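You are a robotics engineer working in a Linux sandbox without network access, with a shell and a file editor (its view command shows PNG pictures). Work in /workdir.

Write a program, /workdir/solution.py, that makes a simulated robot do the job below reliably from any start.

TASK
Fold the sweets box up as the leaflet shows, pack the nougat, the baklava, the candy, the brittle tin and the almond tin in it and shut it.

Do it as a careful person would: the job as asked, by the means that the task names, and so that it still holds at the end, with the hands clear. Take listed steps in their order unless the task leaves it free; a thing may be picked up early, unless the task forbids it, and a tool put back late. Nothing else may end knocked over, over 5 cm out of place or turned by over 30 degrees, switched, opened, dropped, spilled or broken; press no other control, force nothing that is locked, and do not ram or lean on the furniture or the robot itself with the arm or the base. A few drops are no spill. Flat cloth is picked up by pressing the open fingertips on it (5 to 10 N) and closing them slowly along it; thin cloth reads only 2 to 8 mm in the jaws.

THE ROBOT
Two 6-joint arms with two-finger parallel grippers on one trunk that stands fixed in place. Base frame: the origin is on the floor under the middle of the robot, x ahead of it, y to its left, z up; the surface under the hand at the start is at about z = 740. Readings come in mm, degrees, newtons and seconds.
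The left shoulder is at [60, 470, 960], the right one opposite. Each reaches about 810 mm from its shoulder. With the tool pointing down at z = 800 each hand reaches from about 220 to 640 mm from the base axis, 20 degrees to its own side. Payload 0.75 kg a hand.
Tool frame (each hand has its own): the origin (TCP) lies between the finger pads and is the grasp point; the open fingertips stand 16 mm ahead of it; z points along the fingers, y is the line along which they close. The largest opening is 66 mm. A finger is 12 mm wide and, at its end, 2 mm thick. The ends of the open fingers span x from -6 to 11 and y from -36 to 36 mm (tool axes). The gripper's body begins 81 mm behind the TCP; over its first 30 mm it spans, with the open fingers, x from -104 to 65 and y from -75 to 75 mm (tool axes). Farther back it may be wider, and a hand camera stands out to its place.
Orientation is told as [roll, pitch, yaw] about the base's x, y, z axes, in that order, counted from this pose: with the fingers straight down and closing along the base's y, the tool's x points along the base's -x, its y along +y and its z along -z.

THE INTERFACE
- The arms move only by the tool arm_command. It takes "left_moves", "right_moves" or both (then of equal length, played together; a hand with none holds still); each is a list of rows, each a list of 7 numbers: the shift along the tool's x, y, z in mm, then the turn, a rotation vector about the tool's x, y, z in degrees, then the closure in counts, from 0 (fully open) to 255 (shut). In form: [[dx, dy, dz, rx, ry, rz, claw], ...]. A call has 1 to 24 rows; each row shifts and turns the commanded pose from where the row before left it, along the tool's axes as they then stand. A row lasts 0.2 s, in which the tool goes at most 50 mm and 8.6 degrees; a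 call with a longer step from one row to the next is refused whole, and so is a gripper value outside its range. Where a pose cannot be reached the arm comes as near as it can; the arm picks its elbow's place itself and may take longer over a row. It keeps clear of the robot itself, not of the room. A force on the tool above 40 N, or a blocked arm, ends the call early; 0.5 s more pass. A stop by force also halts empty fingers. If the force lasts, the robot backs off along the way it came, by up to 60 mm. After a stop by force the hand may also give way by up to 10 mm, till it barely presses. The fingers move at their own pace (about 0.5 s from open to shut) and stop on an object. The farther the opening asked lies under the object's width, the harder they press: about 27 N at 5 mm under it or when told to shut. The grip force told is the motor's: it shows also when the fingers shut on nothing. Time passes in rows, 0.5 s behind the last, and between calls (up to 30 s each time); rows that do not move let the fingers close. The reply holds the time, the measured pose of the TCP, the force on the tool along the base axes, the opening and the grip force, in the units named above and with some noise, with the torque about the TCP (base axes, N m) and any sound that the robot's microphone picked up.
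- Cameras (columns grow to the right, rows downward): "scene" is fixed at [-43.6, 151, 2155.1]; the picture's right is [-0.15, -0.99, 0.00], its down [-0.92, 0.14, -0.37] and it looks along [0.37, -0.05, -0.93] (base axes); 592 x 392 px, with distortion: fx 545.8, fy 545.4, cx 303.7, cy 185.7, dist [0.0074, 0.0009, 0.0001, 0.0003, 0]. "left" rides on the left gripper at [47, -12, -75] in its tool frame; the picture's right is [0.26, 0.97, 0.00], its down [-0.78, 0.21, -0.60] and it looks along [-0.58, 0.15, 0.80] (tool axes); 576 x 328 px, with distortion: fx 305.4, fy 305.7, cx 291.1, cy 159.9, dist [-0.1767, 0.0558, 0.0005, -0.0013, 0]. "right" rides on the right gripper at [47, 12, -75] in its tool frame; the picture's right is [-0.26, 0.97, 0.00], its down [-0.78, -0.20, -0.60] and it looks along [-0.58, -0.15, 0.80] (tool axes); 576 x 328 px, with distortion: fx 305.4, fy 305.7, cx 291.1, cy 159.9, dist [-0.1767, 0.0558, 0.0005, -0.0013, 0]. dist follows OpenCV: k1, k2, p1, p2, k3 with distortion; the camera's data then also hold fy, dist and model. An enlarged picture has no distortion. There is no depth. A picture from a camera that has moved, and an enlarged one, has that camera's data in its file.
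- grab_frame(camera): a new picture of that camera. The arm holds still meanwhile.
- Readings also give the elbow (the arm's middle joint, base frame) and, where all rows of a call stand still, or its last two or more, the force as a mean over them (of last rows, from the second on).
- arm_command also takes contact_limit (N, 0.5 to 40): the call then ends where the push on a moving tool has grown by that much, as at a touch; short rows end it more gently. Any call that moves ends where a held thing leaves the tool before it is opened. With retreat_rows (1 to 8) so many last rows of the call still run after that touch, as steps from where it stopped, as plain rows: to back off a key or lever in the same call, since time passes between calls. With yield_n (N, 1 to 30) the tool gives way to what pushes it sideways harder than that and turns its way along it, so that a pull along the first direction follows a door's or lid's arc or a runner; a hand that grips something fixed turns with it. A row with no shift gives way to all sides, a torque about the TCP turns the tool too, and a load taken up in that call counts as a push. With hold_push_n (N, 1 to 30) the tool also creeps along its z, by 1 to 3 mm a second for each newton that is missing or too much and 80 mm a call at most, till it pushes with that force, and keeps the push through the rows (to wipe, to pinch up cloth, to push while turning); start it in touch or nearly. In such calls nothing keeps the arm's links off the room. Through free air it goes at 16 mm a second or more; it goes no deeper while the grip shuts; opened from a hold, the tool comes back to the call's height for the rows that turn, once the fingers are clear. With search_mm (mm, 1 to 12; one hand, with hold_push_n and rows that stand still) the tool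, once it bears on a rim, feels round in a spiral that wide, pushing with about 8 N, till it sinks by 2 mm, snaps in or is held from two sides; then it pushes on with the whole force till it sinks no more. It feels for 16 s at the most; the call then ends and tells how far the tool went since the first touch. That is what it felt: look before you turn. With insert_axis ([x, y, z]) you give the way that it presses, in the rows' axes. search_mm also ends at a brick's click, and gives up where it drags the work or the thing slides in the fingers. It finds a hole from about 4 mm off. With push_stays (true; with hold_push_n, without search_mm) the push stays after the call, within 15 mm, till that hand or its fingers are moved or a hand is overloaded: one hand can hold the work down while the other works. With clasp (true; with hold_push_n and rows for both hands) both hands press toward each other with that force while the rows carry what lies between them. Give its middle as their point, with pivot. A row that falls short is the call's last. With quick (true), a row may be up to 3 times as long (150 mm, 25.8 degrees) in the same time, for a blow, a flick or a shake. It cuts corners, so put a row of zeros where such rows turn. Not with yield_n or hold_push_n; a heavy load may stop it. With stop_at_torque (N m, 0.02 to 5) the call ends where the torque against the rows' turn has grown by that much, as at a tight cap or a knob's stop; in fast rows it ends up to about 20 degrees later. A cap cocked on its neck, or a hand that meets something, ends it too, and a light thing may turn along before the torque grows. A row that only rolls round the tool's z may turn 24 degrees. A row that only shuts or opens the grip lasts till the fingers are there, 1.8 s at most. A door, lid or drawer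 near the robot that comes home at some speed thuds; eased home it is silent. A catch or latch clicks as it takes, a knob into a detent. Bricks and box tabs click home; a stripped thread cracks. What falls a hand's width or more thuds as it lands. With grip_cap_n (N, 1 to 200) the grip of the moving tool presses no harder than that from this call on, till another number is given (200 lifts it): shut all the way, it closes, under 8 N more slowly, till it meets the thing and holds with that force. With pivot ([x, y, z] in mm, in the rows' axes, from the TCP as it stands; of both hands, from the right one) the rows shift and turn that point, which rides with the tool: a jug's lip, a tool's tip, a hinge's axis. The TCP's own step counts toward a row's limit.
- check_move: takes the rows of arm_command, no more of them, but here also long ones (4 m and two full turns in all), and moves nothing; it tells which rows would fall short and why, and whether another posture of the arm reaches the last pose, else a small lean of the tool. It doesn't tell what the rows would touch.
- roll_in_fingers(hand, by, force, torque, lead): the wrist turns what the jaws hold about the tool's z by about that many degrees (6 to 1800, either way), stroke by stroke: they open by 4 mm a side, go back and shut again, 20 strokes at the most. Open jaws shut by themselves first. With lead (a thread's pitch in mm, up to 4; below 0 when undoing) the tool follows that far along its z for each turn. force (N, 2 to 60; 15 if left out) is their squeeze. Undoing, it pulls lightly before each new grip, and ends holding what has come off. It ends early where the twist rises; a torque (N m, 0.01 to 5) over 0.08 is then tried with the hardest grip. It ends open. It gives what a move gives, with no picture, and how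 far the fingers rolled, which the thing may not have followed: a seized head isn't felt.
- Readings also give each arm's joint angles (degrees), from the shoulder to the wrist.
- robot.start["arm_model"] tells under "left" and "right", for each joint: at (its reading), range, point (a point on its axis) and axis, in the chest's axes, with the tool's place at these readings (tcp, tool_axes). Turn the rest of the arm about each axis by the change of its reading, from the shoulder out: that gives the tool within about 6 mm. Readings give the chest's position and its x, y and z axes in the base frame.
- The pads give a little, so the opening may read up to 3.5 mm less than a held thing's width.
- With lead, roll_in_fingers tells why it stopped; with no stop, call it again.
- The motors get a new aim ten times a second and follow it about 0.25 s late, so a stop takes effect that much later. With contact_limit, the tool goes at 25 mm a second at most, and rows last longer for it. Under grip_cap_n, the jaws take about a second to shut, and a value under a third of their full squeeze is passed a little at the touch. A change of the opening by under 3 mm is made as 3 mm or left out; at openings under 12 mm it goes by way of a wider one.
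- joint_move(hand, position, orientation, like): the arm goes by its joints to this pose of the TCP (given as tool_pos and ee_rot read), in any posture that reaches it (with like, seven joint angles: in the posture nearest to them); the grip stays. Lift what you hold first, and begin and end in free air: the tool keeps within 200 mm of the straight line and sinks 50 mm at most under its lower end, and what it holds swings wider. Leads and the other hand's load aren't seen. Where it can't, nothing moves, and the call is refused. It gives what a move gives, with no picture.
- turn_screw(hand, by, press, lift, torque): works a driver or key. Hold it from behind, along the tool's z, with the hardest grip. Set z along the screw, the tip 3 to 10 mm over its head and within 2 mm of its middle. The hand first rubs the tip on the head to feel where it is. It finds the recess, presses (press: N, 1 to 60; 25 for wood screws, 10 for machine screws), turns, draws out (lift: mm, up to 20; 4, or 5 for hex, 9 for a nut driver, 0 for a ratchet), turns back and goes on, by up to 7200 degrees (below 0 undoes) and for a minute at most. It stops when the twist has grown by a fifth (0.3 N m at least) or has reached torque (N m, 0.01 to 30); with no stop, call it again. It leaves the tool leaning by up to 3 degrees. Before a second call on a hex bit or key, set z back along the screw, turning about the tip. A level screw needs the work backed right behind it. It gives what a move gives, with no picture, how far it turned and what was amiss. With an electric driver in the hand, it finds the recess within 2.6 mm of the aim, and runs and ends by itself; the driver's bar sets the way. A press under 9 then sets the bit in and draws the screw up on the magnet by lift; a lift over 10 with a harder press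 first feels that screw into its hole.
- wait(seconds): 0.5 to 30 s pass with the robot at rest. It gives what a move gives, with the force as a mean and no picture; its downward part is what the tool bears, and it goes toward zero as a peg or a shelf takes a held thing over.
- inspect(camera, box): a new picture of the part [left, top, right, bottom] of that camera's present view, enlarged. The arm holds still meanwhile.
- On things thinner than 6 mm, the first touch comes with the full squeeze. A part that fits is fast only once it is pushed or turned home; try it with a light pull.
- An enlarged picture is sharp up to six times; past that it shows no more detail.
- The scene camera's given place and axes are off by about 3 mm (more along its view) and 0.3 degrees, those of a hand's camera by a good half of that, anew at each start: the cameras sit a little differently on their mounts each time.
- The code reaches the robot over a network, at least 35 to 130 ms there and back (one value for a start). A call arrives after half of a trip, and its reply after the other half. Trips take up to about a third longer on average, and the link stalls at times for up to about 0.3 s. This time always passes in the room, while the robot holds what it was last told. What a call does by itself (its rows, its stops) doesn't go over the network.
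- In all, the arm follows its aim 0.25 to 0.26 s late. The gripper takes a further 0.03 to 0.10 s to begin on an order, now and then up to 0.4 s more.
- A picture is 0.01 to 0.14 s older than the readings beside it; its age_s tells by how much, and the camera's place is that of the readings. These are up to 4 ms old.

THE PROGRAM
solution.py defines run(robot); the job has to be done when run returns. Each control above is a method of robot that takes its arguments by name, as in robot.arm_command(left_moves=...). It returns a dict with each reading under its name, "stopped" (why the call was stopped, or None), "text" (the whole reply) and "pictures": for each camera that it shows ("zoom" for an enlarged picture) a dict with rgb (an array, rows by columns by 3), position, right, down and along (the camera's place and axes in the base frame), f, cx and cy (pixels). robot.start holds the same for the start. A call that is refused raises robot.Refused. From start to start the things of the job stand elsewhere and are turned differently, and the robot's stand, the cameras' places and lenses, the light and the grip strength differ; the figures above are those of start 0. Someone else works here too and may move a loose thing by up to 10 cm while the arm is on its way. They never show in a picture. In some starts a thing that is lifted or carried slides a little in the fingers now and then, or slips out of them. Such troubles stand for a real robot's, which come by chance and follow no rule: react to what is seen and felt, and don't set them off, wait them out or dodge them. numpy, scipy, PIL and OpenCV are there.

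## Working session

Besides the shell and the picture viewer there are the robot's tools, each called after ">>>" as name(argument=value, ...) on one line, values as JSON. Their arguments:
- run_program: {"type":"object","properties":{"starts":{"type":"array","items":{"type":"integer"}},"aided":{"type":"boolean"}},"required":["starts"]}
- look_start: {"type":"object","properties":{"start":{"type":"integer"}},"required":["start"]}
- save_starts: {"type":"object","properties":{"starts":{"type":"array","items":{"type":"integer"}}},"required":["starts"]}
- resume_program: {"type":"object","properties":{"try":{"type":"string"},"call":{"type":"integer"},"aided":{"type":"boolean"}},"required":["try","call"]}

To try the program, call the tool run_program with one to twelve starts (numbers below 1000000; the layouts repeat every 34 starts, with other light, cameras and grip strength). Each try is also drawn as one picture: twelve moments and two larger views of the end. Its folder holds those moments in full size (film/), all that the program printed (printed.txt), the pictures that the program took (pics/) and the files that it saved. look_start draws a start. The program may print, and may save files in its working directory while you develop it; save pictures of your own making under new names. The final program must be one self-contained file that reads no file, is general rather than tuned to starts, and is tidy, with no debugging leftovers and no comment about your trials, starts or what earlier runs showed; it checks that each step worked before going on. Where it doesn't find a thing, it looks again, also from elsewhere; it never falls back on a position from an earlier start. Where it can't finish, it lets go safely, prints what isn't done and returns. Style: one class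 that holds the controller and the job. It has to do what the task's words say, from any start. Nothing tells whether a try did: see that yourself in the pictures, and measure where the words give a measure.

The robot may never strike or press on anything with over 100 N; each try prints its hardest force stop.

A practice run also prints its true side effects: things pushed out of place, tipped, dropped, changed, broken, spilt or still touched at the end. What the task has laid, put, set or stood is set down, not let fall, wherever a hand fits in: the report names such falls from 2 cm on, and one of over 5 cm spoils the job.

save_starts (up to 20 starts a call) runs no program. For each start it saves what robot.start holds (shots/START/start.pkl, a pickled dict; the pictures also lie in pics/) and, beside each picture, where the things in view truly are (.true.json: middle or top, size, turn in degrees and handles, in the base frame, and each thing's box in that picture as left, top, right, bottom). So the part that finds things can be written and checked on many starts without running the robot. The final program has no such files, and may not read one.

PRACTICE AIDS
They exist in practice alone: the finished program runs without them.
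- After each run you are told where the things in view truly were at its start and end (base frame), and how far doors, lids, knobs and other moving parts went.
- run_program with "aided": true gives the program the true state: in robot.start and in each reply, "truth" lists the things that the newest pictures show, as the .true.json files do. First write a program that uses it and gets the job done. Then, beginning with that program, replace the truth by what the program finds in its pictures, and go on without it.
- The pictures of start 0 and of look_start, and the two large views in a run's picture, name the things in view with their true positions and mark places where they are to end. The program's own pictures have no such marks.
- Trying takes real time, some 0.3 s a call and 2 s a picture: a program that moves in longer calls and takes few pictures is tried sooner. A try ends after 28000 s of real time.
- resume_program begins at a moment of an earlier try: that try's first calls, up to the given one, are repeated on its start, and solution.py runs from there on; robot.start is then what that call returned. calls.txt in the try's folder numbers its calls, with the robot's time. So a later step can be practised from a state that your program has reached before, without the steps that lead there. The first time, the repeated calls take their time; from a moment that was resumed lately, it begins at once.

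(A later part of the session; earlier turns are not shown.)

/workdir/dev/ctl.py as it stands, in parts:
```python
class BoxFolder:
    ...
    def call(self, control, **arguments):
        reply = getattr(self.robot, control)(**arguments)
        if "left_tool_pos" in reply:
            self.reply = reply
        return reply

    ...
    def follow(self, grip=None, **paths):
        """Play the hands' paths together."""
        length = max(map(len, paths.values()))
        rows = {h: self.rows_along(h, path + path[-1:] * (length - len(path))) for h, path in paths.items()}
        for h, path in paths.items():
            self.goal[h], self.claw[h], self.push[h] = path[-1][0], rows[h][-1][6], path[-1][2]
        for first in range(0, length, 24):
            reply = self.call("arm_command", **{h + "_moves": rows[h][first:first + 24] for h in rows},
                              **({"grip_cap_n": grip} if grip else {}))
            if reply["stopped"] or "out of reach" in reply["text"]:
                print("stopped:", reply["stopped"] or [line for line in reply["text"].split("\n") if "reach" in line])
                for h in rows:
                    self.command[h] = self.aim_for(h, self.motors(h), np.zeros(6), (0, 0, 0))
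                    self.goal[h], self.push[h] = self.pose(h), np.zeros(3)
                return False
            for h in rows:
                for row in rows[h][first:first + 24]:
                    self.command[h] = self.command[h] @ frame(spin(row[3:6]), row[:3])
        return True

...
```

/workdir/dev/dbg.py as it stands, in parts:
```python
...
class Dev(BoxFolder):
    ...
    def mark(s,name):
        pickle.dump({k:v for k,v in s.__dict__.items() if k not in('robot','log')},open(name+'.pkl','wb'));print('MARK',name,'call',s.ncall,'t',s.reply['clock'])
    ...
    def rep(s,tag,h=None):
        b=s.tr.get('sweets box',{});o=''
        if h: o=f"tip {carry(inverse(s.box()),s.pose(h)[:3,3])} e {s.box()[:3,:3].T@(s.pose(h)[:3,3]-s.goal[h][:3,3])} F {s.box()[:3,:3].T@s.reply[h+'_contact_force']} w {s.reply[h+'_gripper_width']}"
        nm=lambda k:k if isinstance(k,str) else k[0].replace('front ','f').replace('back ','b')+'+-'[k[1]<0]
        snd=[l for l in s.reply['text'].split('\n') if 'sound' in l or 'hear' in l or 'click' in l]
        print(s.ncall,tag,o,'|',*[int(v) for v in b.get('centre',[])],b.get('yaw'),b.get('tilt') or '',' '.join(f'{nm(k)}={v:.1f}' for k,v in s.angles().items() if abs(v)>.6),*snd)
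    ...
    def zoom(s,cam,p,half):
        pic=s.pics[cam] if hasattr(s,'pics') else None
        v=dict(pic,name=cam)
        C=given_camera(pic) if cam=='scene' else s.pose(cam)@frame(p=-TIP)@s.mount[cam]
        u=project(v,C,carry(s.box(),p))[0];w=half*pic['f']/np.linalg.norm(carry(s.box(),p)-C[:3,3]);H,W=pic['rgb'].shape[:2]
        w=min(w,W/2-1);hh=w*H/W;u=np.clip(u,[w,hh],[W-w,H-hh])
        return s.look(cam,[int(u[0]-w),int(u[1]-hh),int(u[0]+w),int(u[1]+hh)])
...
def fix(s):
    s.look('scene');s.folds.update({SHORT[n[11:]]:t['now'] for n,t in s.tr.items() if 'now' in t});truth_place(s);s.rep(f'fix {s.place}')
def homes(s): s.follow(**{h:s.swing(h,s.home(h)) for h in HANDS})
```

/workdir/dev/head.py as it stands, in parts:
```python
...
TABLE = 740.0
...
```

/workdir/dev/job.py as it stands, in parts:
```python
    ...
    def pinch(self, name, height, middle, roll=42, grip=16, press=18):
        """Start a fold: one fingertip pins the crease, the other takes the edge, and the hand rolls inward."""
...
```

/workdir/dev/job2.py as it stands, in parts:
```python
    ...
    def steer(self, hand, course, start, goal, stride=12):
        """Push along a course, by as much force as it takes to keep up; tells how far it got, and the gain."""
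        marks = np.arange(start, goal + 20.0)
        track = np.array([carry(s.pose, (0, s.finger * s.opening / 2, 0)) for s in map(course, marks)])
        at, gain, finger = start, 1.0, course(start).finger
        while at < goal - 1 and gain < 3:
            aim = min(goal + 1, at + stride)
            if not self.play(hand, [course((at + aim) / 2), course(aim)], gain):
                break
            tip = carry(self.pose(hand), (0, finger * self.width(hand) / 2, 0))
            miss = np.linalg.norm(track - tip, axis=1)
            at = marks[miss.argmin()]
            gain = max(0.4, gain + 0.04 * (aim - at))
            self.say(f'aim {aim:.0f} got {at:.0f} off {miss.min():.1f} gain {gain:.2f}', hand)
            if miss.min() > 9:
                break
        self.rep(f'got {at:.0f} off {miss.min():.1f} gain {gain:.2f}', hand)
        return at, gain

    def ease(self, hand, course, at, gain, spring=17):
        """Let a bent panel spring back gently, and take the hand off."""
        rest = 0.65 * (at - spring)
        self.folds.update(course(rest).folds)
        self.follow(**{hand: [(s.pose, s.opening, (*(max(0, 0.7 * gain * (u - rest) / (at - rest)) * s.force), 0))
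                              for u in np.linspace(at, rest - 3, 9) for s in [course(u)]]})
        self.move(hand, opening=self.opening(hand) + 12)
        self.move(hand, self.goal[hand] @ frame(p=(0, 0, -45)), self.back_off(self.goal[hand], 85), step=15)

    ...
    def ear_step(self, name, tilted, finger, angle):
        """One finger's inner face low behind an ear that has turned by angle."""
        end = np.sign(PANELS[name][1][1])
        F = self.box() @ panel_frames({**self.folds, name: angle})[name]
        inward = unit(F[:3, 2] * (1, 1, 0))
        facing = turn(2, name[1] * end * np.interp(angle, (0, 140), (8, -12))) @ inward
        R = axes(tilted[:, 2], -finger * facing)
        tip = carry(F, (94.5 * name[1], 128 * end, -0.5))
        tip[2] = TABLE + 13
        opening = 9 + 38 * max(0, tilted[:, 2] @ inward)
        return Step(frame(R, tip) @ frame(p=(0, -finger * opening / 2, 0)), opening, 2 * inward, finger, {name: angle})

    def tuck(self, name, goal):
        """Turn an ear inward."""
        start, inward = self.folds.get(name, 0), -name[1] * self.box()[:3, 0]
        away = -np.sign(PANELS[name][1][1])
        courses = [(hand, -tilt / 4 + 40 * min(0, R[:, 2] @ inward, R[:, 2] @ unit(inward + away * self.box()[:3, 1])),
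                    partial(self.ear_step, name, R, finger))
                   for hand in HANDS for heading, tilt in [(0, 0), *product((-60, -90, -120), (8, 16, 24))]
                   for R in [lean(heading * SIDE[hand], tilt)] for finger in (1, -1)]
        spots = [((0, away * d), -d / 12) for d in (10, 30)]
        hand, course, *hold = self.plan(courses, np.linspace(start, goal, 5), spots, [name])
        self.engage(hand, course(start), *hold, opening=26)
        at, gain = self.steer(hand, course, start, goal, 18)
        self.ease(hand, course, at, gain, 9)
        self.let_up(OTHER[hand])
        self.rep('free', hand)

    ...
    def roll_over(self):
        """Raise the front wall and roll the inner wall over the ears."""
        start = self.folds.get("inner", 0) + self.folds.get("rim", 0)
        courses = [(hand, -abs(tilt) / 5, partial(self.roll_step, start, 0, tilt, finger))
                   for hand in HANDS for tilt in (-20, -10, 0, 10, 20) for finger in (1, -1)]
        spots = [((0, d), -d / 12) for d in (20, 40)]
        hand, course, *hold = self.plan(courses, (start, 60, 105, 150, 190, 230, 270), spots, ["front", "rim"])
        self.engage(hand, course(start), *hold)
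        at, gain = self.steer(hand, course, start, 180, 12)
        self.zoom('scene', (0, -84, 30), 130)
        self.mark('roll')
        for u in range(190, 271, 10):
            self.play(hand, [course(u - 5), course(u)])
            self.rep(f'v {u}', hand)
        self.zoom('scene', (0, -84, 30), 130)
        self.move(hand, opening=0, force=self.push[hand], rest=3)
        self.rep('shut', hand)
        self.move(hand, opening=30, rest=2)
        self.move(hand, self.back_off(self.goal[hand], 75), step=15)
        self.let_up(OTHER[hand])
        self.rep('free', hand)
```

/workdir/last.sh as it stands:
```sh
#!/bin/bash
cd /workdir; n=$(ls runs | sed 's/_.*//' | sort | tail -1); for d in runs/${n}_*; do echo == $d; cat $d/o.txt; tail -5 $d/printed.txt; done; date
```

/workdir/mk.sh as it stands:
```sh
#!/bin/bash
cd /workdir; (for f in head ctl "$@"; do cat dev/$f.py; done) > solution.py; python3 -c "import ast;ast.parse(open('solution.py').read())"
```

```bash
cd /workdir && ./last.sh | cut -c1-250; cut -c1-200 runs/031*/v.txt
```

```text
== runs/031_start11
144 fix [397.5 -73.9   3.6]  | 397 -74 741 4.0  fear-=-6.1 fear+=-12.4 side-=84.0
plan [('front ear', -1)] 6.5 [ 7.6 -2. ] right [ 0.   0.1 -1. ] [ 7.1 -0.4] [ 0.  30.   5.6] [ 0.2 -0.5 -0.8] 66.0
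152 press tip [-0.1 27.7  6.6] e [ 0.   0.  -0.1] F [ 3.3 -1.5 17.5] w 65.9 | 398 -75 741 4.0  side-=84.0 side+=86.9 bear-=-6.1 bear+=-12.4 fear-=-6.1
166 got 142 off 1.0 gain 0.48 tip [-57.7 -39.7  13.5] e [-1.1  2.3 -0.1] F [ 3.9  2.3 -1.4] w 11.8 | 398 -75 741 4.0  fear-=147.1 side-=82.5 side+=86.8 bear-=-6.1 bear+=-12.4
170 free tip [-37.8 -87.3 100.9] e [0.2 0.1 2.1] F [-0.2  0.5 -2.7] w 25.6 | 398 -74 741 4.0  fear-=75.9 bear-=-6.1 side-=82.6 side+=86.8 bear+=-12.4
172 fix [398.  -74.2   3.4]  | 398 -74 741 4.0  fear-=75.9 fear+=-12.4 side-=82.6
plan [('front ear', 1)] 7.4 [7.4 0. ] right [ 0.  0. -1.] [9.7 0.6] [ 0.  10.   6.2] [ 0.  -0.7 -0.7] 66.0
180 press tip [0.9 8.7 7.9] e [ 0.2 -0.2 -0.3] F [ 0.4 -4.  17.8] w 65.9 | 398 -75 741 4.0  side+=86.8 side-=82.6 fear-=75.9 fear+=-12.4 bear+=-12.4 bear-=-6.1
196 got 142 off 3.2 gain 0.70 tip [ 57.5 -43.1  15.8] e [2.5 0.1 2.8] F [-4.6 -3.7  0.6] w 9.4 | 398 -74 741 4.0  fear+=140.6 side+=80.4 side-=82.6 fear-=75.9 bear+=-12.4 bear-=-6.1
200 free tip [ 38.6 -84.9  97.7] e [ 1.2 -0.8 -0.3] F [-0.3 -0.3 -1.9] w 21.4 | 398 -74 741 4.0  fear+=74.6 side+=80.0 side-=82.6 bear+=-12.4 bear-=-6.1 fear-=75.9
202 fix [397.9 -74.2   3.6]  | 398 -74 741 4.0  fear-=75.9 fear+=74.6 side-=82.6
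MARK ears call 202 t 297.5
pinch inner ('right', 0, 0, -1) 8.0
207 shut x -0.4 g 15.0 tip [   1.  -167.1    1.8] e [ 1.  -2.1  0.1] F [-0.7  0.1 17.6] w 53.1 | 398 -78 742 4.0  rim=0.9 fear+=74.4 fear-=75.7 side+=80.0 side-=82.6
208 roll 39.5 tip [   0.8 -162.7   19.5] e [ 0.8 -1.6 -0.3] F [-1.4 -2.  20. ] w 44.1 | 398 -76 742 4.0  inner=38.9 rim=4.1 fear+=74.3 fear-=75.6 side+=80.0 side-=82.6
212 fix [399.  -71.9   3.6]  | 399 -72 742 4.0  fear-=75.6 inner=13.7 fear+=74.3 side-=82.6
MARK b call 212 t 312.5
plan ['front', 'rim'] 16.5 [16.5  0. ] right [-0.   0.5 -0.8] [17.2 -0.3] [ 0.  20.   6.2] [ 0.  -0.7 -0.7] 66.0
220 press tip [ 0.8 18.2  8.1] e [-0.  -0.1 -0.3] F [ 1.4 -0.9 18.6] w 65.9 | 399 -73 741 4.0  side+=80.0 side-=82.6 bear-=-6.1 bear+=-12.4 fear+=74.3 fear-=75.6 inner=13.7
250 got 178 off 1.9 gain 3.07 tip [  2.  -65.4  42.2] e [2.  0.4 2.4] F [ -4.1 -15.3  22.7] w 49.1 | 399 -72 741 4.0  rim=16.4 inner=72.5 front=94.7 fear+=121.4 fear-=121.4 side+=79.1 side-=79.0 bear+=-12.3
MARK roll call 251 t 356.5
stopped: stopped in row 2 (right hand): the held thing left the tool; the commanded pose is now the measured one
252 v 190 tip [  2.8 -67.2  45.1] e [0. 0. 0.] F [-3.8 -4.7  7.8] w 42.4 | 399 -72 741 4.0  rim=10.8 inner=79.4 front=94.3 fear+=120.5 fear-=120.3 side+=79.5 side-=79.3 bear+=-12.3
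253 v 200 tip [  6.5 -59.7  43.8] e [ 6.5  6.6 11.9] F [-5.  -9.4 23. ] w 44.9 | 403 -65 741 3.0  rim=15.1 inner=79.0 front=92.6 fear+=105.1 fear-=104.1 side-=80.1 side+=80.3 bear-=-6.0
254 v 210 tip [  7.5 -57.5  44.7] e [ 7.5  9.8 15.7] F [-5.6 -8.2 22.8] w 42.0 | 404 -63 741 3.0  rim=13.2 inner=83.5 front=92.3 fear+=104.3 fear-=103.4 side-=80.8 side+=81.0 bear-=-6.0
255 v 220 tip [  7.8 -57.2  45.1] e [ 7.8 11.7 18.8] F [-6.6 -9.5 26.5] w 39.9 | 404 -62 741 3.0  rim=11.8 inner=87.4 front=92.0 fear+=103.5 fear-=102.5 side-=81.4 side+=81.7 bear-=-6.0
256 v 230 tip [  8.  -57.7  45. ] e [ 8.  13.  20.8] F [-8.4 -9.7 27.4] w 37.8 | 404 -62 741 3.0  rim=7.3 inner=94.8 front=91.7 fear+=101.9 fear-=100.9 side-=82.0 side+=82.3 bear-=-6.0
257 v 240 tip [  8.  -58.1  44.7] e [ 8.  14.7 22.2] F [ -8.5 -10.   26.4] w 35.9 | 404 -62 741 3.0  rim=4.8 inner=100.9 front=91.4 fear+=100.4 fear-=99.4 side-=82.8 side+=83.2 bear-=-6.0
258 v 250 tip [  5.4 -63.6  28.4] e [ 5.4 11.7  7. ] F [-0.2 -3.4 11.2] w 22.9 | 404 -60 741 3.0  inner=125.3 rim=22.5 front=90.3 fear+=89.8 fear-=89.8 side-=85.9 side+=86.2 bear-=-6.0
259 v 260 tip [  5.3 -66.   26.6] e [ 5.3 11.9  5.9] F [ 1.6 -3.   8.2] w 18.1 | 404 -60 741 3.0  inner=124.8 rim=33.4 front=90.4 fear+=89.9 fear-=89.9 side-=86.7 side+=86.7 bear-=-6.0
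260 v 270 tip [  4.  -68.7  25.1] e [ 4.  11.8  4.6] F [ 1.3 -3.   5.7] w 12.6 | 403 -60 741 3.0  inner=123.3 rim=46.7 front=90.5 fear+=89.9 fear-=89.9 side-=87.2 side+=87.2 bear-=-6.0
262 shut tip [  3.2 -70.2  24.7] e [ 3.2 10.3  4.2] F [ 2.4 -1.1  2.3] w 8.2 | 403 -60 742 3.0  inner=122.5 rim=56.4 front=90.6 fear+=90.0 fear-=90.0 side-=87.5 side+=87.5 bear-=-6.0
265 free tip [ -1.2 -79.6  91.1] e [-1.2  0.9 -4.4] F [-0.5  0.1 -2.2] w 30.0 | 402 -78 742 3.0  inner=71.2 rim=25.6 front=54.1 fear-=83.5 fear+=85.1 side+=86.7 bear+=-12.3 side-=84.4
267 fix [402.  -77.8   3. ]  | 402 -78 742 3.0  inner=71.2 rim=25.6 fear-=83.5 front=54.1 fear+=85.1 side-=84.4
MARK end call 267 t 379.1
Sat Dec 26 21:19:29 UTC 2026
159 aim 12 got 15 off 1.8 gain 0.88 tip [ -70.9 -123.8   12.7] e [ 1.5  2.  -0.6] F [-4.  -1.1  1.7] w 9.2 | 398 -75 741 4.0  fear-=13.7 side-=84.0 side+=86.9 bear-=-6.1 bear+=-12.4
160 aim 33 got 34 off 1.3 gain 0.84 tip [ -56.4 -116.7   13.1] e [ 0.1  1.3 -0.4] F [-4.2 -2.6  1.2] w 11.5 | 398 -75 741 4.0  fear-=32.9 side-=84.4 side+=86.9 bear-=-6.1 bear+=-12.4
161 aim 52 got 51 off 0.5 gain 0.88 tip [ -45.8 -106.2   14. ] e [-0.3  0.1  0.2] F [-2.9 -2.9  1.4] w 14.7 | 398 -75 741 4.0  fear-=50.3 side-=84.4 side+=86.8 bear-=-6.1 bear+=-12.4
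162 aim 69 got 72 off 1.0 gain 0.76 tip [-39.1 -90.4  14.4] e [0.3 3.  0.5] F [-2.7 -3.3  1.4] w 14.7 | 398 -75 741 4.0  fear-=74.1 side-=84.3 side+=86.8 bear-=-6.1 bear+=-12.4
163 aim 90 got 92 off 1.4 gain 0.68 tip [-38.7 -74.5  14.6] e [-1.   1.5  0.6] F [-2.7 -3.   1. ] w 14.7 | 398 -75 741 4.0  fear-=95.0 side-=84.3 side+=86.8 bear-=-6.1 bear+=-12.4
164 aim 110 got 112 off 1.1 gain 0.60 tip [-42.7 -58.4  15.1] e [-0.8  1.8  1.1] F [-2.5 -3.   0.8] w 14.7 | 398 -75 741 4.0  fear-=116.3 side-=83.7 side+=86.8 bear-=-6.1 bear+=-12.4
165 aim 130 got 130 off 0.4 gain 0.60 tip [-51.5 -46.1  14.2] e [-0.4  0.8  0.5] F [-1.4 -3.   0.8] w 14.7 | 398 -75 741 4.0  fear-=135.0 side-=83.2 side+=86.8 bear-=-6.1 bear+=-12.4
166 aim 139 got 142 off 1.0 gain 0.48 tip [-57.7 -39.7  13.5] e [-1.1  2.3 -0.1] F [ 3.9  2.3 -1.4] w 11.8 | 398 -75 741 4.0  fear-=147.1 side-=82.5 side+=86.8 bear-=-6.1 bear+=-12.4
188 aim 6 got 9 off 2.3 gain 0.88 tip [  75.2 -127.8   11. ] e [-2.4 -0.9 -2. ] F [ 5.   2.6 -2.3] w 9.4 | 398 -74 741 4.0  fear+=10.4 side+=86.8 side-=82.6 fear-=75.9 bear+=-12.4
189 aim 27 got 26 off 1.2 gain 0.92 tip [  61.8 -122.2   11.9] e [ 0.3 -0.6 -1.1] F [ 4.2  0.8 -2.3] w 9.7 | 398 -74 741 4.0  fear+=28.1 side+=86.8 side-=82.6 fear-=75.9 bear+=-12.4
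190 aim 44 got 45 off 1.0 gain 0.88 tip [  49.1 -112.8   12.2] e [-1.4  0.5 -0.8] F [ 4.9  0.9 -1.8] w 9.7 | 398 -74 741 4.0  fear+=46.8 side+=87.9 side-=82.6 fear-=75.9 bear+=-12.4
191 aim 63 got 64 off 0.9 gain 0.84 tip [ 40.8 -99.7  12.2] e [-0.9  0.8 -0.8] F [-1.5 -1.1 -0.3] w 9.7 | 398 -74 741 4.0  fear+=65.8 side+=88.1 side-=82.6 fear-=75.9 bear+=-12.4
192 aim 82 got 82 off 1.2 gain 0.84 tip [ 37.4 -85.4  14.2] e [-0.1  0.1  1.2] F [-2.7 -2.7  1.1] w 9.7 | 398 -74 741 4.0  fear+=83.3 side+=85.5 side-=82.6 fear-=75.9 bear+=-12.4
193 aim 100 got 100 off 2.3 gain 0.84 tip [ 39.4 -70.3  15. ] e [1.1 0.3 2. ] F [-3.2 -3.9  0.3] w 9.4 | 398 -74 741 4.0  fear+=101.2 side+=84.5 side-=82.6 fear-=75.9 bear+=-12.4
194 aim 118 got 118 off 3.2 gain 0.84 tip [ 45.  -57.2  15.8] e [ 1.5 -0.5  2.8] F [-3.7 -3.   1.4] w 9.4 | 398 -74 741 4.0  fear+=118.3 side+=82.6 side-=82.6 fear-=75.9 bear+=-12.4
195 aim 136 got 137 off 2.8 gain 0.80 tip [ 54.9 -45.4  15.2] e [ 2.1 -0.3  2.2] F [-4.5 -5.1  0. ] w 9.4 | 398 -74 741 4.0  fear+=136.7 side+=81.7 side-=82.6 fear-=75.9 bear+=-12.4 bear-=-6.1
196 aim 139 got 142 off 3.2 gain 0.70 tip [ 57.5 -43.1  15.8] e [2.5 0.1 2.8] F [-4.6 -3.7  0.6] w 9.4 | 398 -74 741 4.0  fear+=140.6 side+=80.4 side-=82.6 fear-=75.9 bear+=-12.4 bear-=-6.1
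226 aim 26 got 25 off 0.8 gain 1.04 tip [  -0.4 -185.1   19.4] e [-0.4 -0.4 -1.1] F [ 2.  -2.  -2.3] w 0.0 | 399 -73 741 4.0  inner=20.7 rim=4.0 front=4.5 side+=80.0 side-=82.6 fear+=74.3 fear-=75.6 b
227 aim 37 got 37 off 1.7 gain 1.04 tip [  -0.1 -175.5   37.8] e [-0.1  1.  -1.4] F [-0.9 -2.8 -2.5] w 0.0 | 399 -73 741 4.0  inner=27.0 rim=7.9 front=11.1 side+=80.0 side-=82.6 fear+=74.3 fear-=75.6 
228 aim 49 got 49 off 1.1 gain 1.04 tip [  -0.1 -160.    58.1] e [-0.1  1.1  0.3] F [-1.1 -2.7 -2. ] w 0.0 | 399 -73 741 4.0  inner=30.3 rim=10.0 front=23.0 side+=80.0 side-=82.6 fear+=74.3 fear-=75.6
229 aim 61 got 62 off 0.6 gain 1.00 tip [   0.  -143.4   72.8] e [0.  1.1 0.4] F [-1.6 -3.3 -2.4] w 0.0 | 399 -73 741 4.0  inner=31.0 rim=10.4 front=35.6 side+=80.0 side-=82.5 fear+=74.3 fear-=75.7 be
230 aim 74 got 75 off 0.8 gain 0.96 tip [   0.1 -126.4   83.4] e [0.1 1.5 0. ] F [-0.3 -1.6 -3.1] w 1.9 | 399 -73 741 4.0  inner=28.2 rim=9.2 front=51.4 side+=77.7 side-=79.3 fear+=77.8 fear-=79.0 bea
231 aim 87 got 88 off 0.8 gain 0.92 tip [   0.6 -110.    88.6] e [0.6 1.4 0.1] F [-3.3 -3.8  1.1] w 9.9 | 399 -73 741 4.0  inner=27.0 rim=8.5 front=65.0 side+=77.5 side-=78.2 fear+=82.5 fear-=82.8 bea
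232 aim 100 got 101 off 1.1 gain 0.88 tip [ -0.8 -91.1  88.5] e [-0.8  2.4 -0.4] F [-3.4 -3.5  1.6] w 17.8 | 399 -73 741 4.0  inner=26.9 rim=8.3 front=78.6 side+=77.5 fear+=86.5 fear-=86.6 side-=78.1 
233 aim 113 got 118 off 2.7 gain 0.68 tip [ -1.1 -78.6  86. ] e [-1.1  4.7  1. ] F [-3.3 -4.   1.2] w 26.7 | 399 -73 741 4.0  inner=25.7 rim=7.4 front=88.8 fear+=89.3 fear-=89.3 side+=77.5 side-=78.1 
234 aim 130 got 134 off 6.0 gain 0.52 tip [ -1.4 -69.6  77.9] e [-1.4  6.3  2.1] F [-2.4 -2.6  3.9] w 37.4 | 399 -73 741 4.0  inner=33.8 rim=11.5 front=90.9 fear-=92.2 fear+=92.3 side+=77.5 side-=78.1
235 aim 146 got 146 off 6.5 gain 0.52 tip [ -1.  -66.4  67.2] e [-1.   5.4  3.2] F [-4.4 -4.3  8.9] w 47.5 | 399 -73 741 4.0  inner=40.0 rim=14.4 front=93.2 fear+=104.3 fear-=105.1 side+=77.4 side-=78
236 aim 158 got 157 off 4.4 gain 0.56 tip [  0.3 -65.4  57.6] e [0.3 3.8 2.4] F [-2.4 -4.6  8.3] w 51.2 | 399 -73 741 4.0  rim=14.2 inner=51.4 front=93.6 fear+=107.4 fear-=108.4 side+=77.3 side-=77.7 
237 aim 169 got 167 off 1.1 gain 0.64 tip [  0.9 -66.   50. ] e [0.9 0.2 1.6] F [-3.7 -5.8  9.7] w 49.1 | 399 -73 741 4.0  rim=13.5 inner=62.8 front=94.4 fear+=112.7 fear-=113.7 side+=77.1 side-=77.3 
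238 aim 179 got 175 off 1.8 gain 0.80 tip [  1.9 -66.1  44.2] e [ 1.9 -0.2  2.9] F [-5.9 -9.6 14.4] w 49.1 | 399 -73 741 4.0  rim=13.2 inner=71.3 front=95.2 fear+=118.8 fear-=119.1 side+=76.9 side-=76
239 aim 181 got 175 off 1.9 gain 1.06 tip [  1.9 -66.   44. ] e [ 1.9 -0.1  4.2] F [-7.3 -9.6 15.6] w 49.1 | 399 -73 741 4.0  rim=13.4 inner=71.5 front=95.3 fear+=119.1 fear-=119.3 side+=77.1 side-=77
240 aim 181 got 176 off 2.0 gain 1.27 tip [  2.  -65.9  43.8] e [ 2.  -0.1  4. ] F [ -6.1 -10.5  16.8] w 49.1 | 399 -73 741 4.0  rim=13.8 inner=71.5 front=95.2 fear+=119.3 fear-=119.5 side+=77.2 side-
241 aim 181 got 176 off 2.0 gain 1.49 tip [  2.  -65.9  43.7] e [ 2.  -0.1  3.9] F [ -5.2 -10.7  17.1] w 49.1 | 399 -73 741 4.0  rim=14.0 inner=71.6 front=95.2 fear+=119.5 fear-=119.6 side+=77.4 side-
242 aim 181 got 176 off 1.8 gain 1.70 tip [  1.8 -65.5  43.7] e [1.8 0.3 3.9] F [ -6.1 -12.8  19.7] w 49.1 | 399 -73 741 4.0  rim=14.1 inner=71.8 front=95.2 fear+=119.7 fear-=119.9 side+=77.6 side-=77
243 aim 181 got 176 off 1.8 gain 1.92 tip [  1.8 -65.6  43.5] e [1.8 0.2 3.7] F [ -4.8 -11.9  18.5] w 49.1 | 399 -73 741 4.0  rim=14.3 inner=72.0 front=95.1 fear+=119.9 fear-=120.0 side+=77.7 side-=77
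244 aim 181 got 176 off 1.8 gain 2.14 tip [  1.8 -65.4  43.2] e [1.8 0.4 3.4] F [ -6.9 -14.1  21. ] w 49.1 | 399 -73 741 4.0  rim=14.4 inner=72.3 front=95.1 fear+=120.1 fear-=120.2 side+=77.9 side-=77
245 aim 181 got 177 off 1.8 gain 2.31 tip [  1.9 -65.6  42.8] e [1.9 0.2 3. ] F [ -6.7 -15.   21. ] w 49.1 | 399 -73 741 4.0  rim=14.7 inner=72.4 front=95.0 fear+=120.3 fear-=120.4 side+=78.1 side-=78
246 aim 181 got 177 off 1.8 gain 2.49 tip [  1.9 -65.5  42.7] e [1.9 0.3 2.9] F [ -4.  -16.3  22.1] w 49.1 | 399 -73 741 4.0  rim=14.9 inner=72.4 front=95.0 fear+=120.5 fear-=120.6 side+=78.3 side-=78
247 aim 181 got 177 off 1.8 gain 2.66 tip [  1.9 -65.5  42.5] e [1.9 0.3 2.7] F [ -5.5 -16.9  23.2] w 49.1 | 399 -73 741 4.0  rim=15.1 inner=72.6 front=94.9 fear+=120.7 fear-=120.8 side+=78.5 side-=78
248 aim 181 got 178 off 1.9 gain 2.80 tip [  1.9 -65.4  42.3] e [1.9 0.4 2.5] F [ -3.9 -15.6  23.2] w 49.4 | 399 -72 741 4.0  rim=15.5 inner=72.6 front=94.9 fear+=121.0 fear-=121.0 side+=78.7 side-=78
249 aim 181 got 178 off 2.0 gain 2.94 tip [  2.  -65.3  42.4] e [2.  0.5 2.6] F [ -4.5 -18.2  24.4] w 49.1 | 399 -72 741 4.0  rim=15.9 inner=72.5 front=94.8 fear+=121.2 fear-=121.2 side+=78.9 side-=78
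250 aim 181 got 178 off 1.9 gain 3.07 tip [  2.  -65.4  42.2] e [2.  0.4 2.4] F [ -4.1 -15.3  22.7] w 49.1 | 399 -72 741 4.0  rim=16.4 inner=72.5 front=94.7 fear+=121.4 fear-=121.4 side+=79.1 side-=79
```

```bash
cd /workdir && python3 - <<'E'
s=open('dev/job2.py').read()
s=s.replace("np.interp(angle, (0, 140), (8, -12))","np.interp(angle, (0, 150), (8, -12))")
s=s.replace("128 * end, -0.5))","np.interp(angle, (60, 140), (128, 133)) * end, -0.5))")
s=s.replace("tip[2] = TABLE + 13\n","tip[2] = TABLE + np.interp(angle, (30, 150), (17, 10))\n")
s=s.replace("opening = 9 + 38 * max(0, tilted[:, 2] @ inward)","opening = np.interp(angle, (120, 150), (9, 5)) + 38 * max(0, tilted[:, 2] @ inward)")
s=s.replace("""        self.ease(hand, course, at, gain, 9)
""","""        self.call("wait", seconds=8)
        self.ease(hand, course, at, gain)
""")
s=s.replace("2 * inward, finger","1.5 * inward, finger")
s=s.replace("""        self.follow(**{hand: [(s.pose, s.opening, (*(max(0, 0.7 * gain * (u - rest) / (at - rest)) * s.force), 0))
                              for u in np.linspace(at, rest - 3, 9) for s in [course(u)]]})
""","""        self.follow(**{hand: [(s.pose, s.opening, (*(max(0, 0.7 * gain * (u - rest) / (at - rest)) * s.force), 0))
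                              for u in np.linspace(at, rest - 6, 10) for s in [course(u)]]})
        self.rep('eased', hand)
""")
s=s.replace("""        at, gain, finger = start, 1.0, course(start).finger
        while at < goal - 1 and gain < 3:""","""        at, gain, finger = start, 1.0, course(start).finger
        while at < goal - 1 and gain < 2.6:""")
s=s.replace("""        self.zoom('scene', (0, -84, 30), 130)
        self.mark('roll')
""","""        self.mark('roll')
        assert at > 177
""")
open('dev/job2.py','w').write(s)
s=open('dev/ctl.py').read()
s=s.replace('''            if reply["stopped"] or "out of reach" in reply["text"]:''','''            if reply["stopped"] or "out of reach" in reply["text"]:''')
open('dev/ctl.py','w').write(s)
E
cat > dev/e1.py <<'E'
STATE='030_start11/sides.pkl'
def exp(s):
    fix(s)
    for k in (-1,1):
        s.tuck(('front ear',k),154)
        homes(s);fix(s)
    s.mark('ears')
    assert min(s.folds['front ear',k] for k in(1,-1))>60
    s.pinch('inner',49,0)
    homes(s);fix(s);s.mark('b')
    s.roll_over()
    homes(s);fix(s)
E
./mk.sh job job2 dbg e1
```

```text
(no output)
```

>>> resume_program(try="030_start11", call=143, aided=true)

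```text
start 11: the program ran to its end; ended at 212 s after 1 calls; force stops 0; side effects: none; picture: runs/032_start11/film.png
truly, at the start (base frame, mm): sweets box middle [406.0, 5.0, 741.0], turned 2.0 degrees; nougat middle [379.0, 410.0, 750.0], turned -50.0 degrees; sweets box inside top [406.0, 7.0, 743.0], turned 2.0 degrees; baklava middle [578.0, 377.0, 750.0], turned 137.0 degrees; candy middle [650.0, 348.0, 750.0], turned -89.0 degrees; brittle tin middle [679.0, -324.0, 750.0], turned 46.0 degrees; almond tin middle [353.0, -310.0, 750.0], turned 44.0 degrees; sweets box left front ear middle [301.0, -109.0, 741.0], turned to -0.0 degrees (shut 90.0, open 0.0); sweets box front wall middle [410.0, -104.0, 741.0], turned to -0.0 degrees (shut 90.0, open 0.0); sweets box left side middle [297.0, 1.0, 741.0], turned to 0.0 degrees (shut 90.0, open 0.0); sweets box wall top middle [411.0, -132.0, 741.0], turned to -0.0 degrees (shut 90.0, open 0.0); sweets box inner wall middle [412.0, -160.0, 741.0], turned to -0.0 degrees (shut 90.0, open 0.0); sweets box right front ear middle [519.0, -101.0, 741.0], turned to -0.0 degrees (shut 90.0, open 0.0); sweets box left back ear middle [293.0, 110.0, 741.0], turned to 0.0 degrees (shut 90.0, open 0.0); sweets box right side middle [515.0, 9.0, 741.0], turned to 0.0 degrees (shut 90.0, open 0.0); sweets box back wall middle [402.0, 114.0, 741.0], turned to -0.0 degrees (shut 90.0, open 0.0)
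truly, at the end (base frame, mm): sweets box middle [397.0, -74.0, 741.0], turned 4.0 degrees; nougat middle [379.0, 410.0, 750.0], turned -50.0 degrees; sweets box inside top [397.0, -72.0, 743.0], turned 4.0 degrees; baklava middle [578.0, 377.0, 750.0], turned 137.0 degrees; candy middle [650.0, 348.0, 750.0], turned -89.0 degrees; brittle tin middle [679.0, -324.0, 750.0], turned 46.0 degrees; almond tin middle [353.0, -310.0, 750.0], turned 44.0 degrees; sweets box left front ear middle [315.0, -189.0, 766.0], turned to -6.1 degrees (shut 90.0, open 0.0); sweets box lid flap middle [378.0, 238.0, 741.0], turned to 0.0 degrees (shut 90.0, open 0.0); sweets box inner wall middle [408.0, -239.0, 742.0], turned to -0.0 degrees (shut 90.0, open 0.0); sweets box wall top middle [406.0, -211.0, 742.0], turned to -0.0 degrees (shut 90.0, open 0.0); sweets box front wall middle [404.0, -183.0, 742.0], turned to 0.0 degrees (shut 90.0, open 0.0); sweets box lid middle [384.0, 139.0, 742.0], turned to -0.0 degrees (shut 90.0, open 0.0); sweets box right front ear middle [496.0, -177.0, 766.0], turned to -12.4 degrees (shut 90.0, open 0.0); sweets box left lid wing middle [285.0, 136.0, 742.0], turned to 0.0 degrees (shut 90.0, open 0.0); sweets box left side middle [311.0, -79.0, 767.0], turned to 84.0 degrees (shut 90.0, open 0.0)
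truly, parts that move: sweets box left front ear turns from 90 (shut) to 0 (open) degrees: -0 at the start, -6.1 to -0 on the way, -6.1 at the end; sweets box front wall turns from 90 (shut) to 0 (open) degrees: -0 at the start, -0 to -0 on the way, 0 at the end; sweets box left side turns from 90 (shut) to 0 (open) degrees: 0 at the start, 0 to 84 on the way, 84 at the end; sweets box wall top turns from 90 (shut) to 0 (open) degrees: -0 at the start, -0 to -0 on the way, -0 at the end; sweets box inner wall turns from 90 (shut) to 0 (open) degrees: -0 at the start, -0 to -0 on the way, -0 at the end; sweets box right front ear turns from 90 (shut) to 0 (open) degrees: -0 at the start, -12.4 to -0 on the way, -12.4 at the end; sweets box left back ear turns from 90 (shut) to 0 (open) degrees: 0 at the start, 0 to 0 on the way, 0 at the end; sweets box right side turns from 90 (shut) to 0 (open) degrees: 0 at the start, 0 to 0 on the way, 0 at the end
```

```bash
cd /workdir && ./last.sh | grep -v "press\|plan" | sed 's/ bear[-+]=[-0-9.]*//g;s/ e \[[^]]*\]//' | cut -c1-200; tail -16 runs/032*/v.txt | sed 's/ bear[-+]=[-0-9.]*//g;s/ e \[[^]]*\]//;s/| [0-9]* -*[0-9]* [0-9]* [0-9.]*//'
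```

```text
== runs/032_start11
144 fix [397.5 -73.9   3.6]  | 397 -74 741 4.0  fear-=-6.1 fear+=-12.4 side-=84.0
Traceback (most recent call last):
  File "solution.py", line 962, in run
    try: exp(s)
         ~~~^^^
  File "solution.py", line 993, in exp
    s.tuck(('front ear',k),154)
    ~~~~~~^^^^^^^^^^^^^^^^^^^^^
  File "solution.py", line 863, in tuck
    raise Failed(f"no room for both hands at the {moving[0]}")
<run_path>.Failed: no room for both hands at the ('front ear', -1)

MARK end call 144 t 212.0
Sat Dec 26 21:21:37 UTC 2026tail: cannot open 'runs/032*/v.txt' for reading: No such file or directory
```

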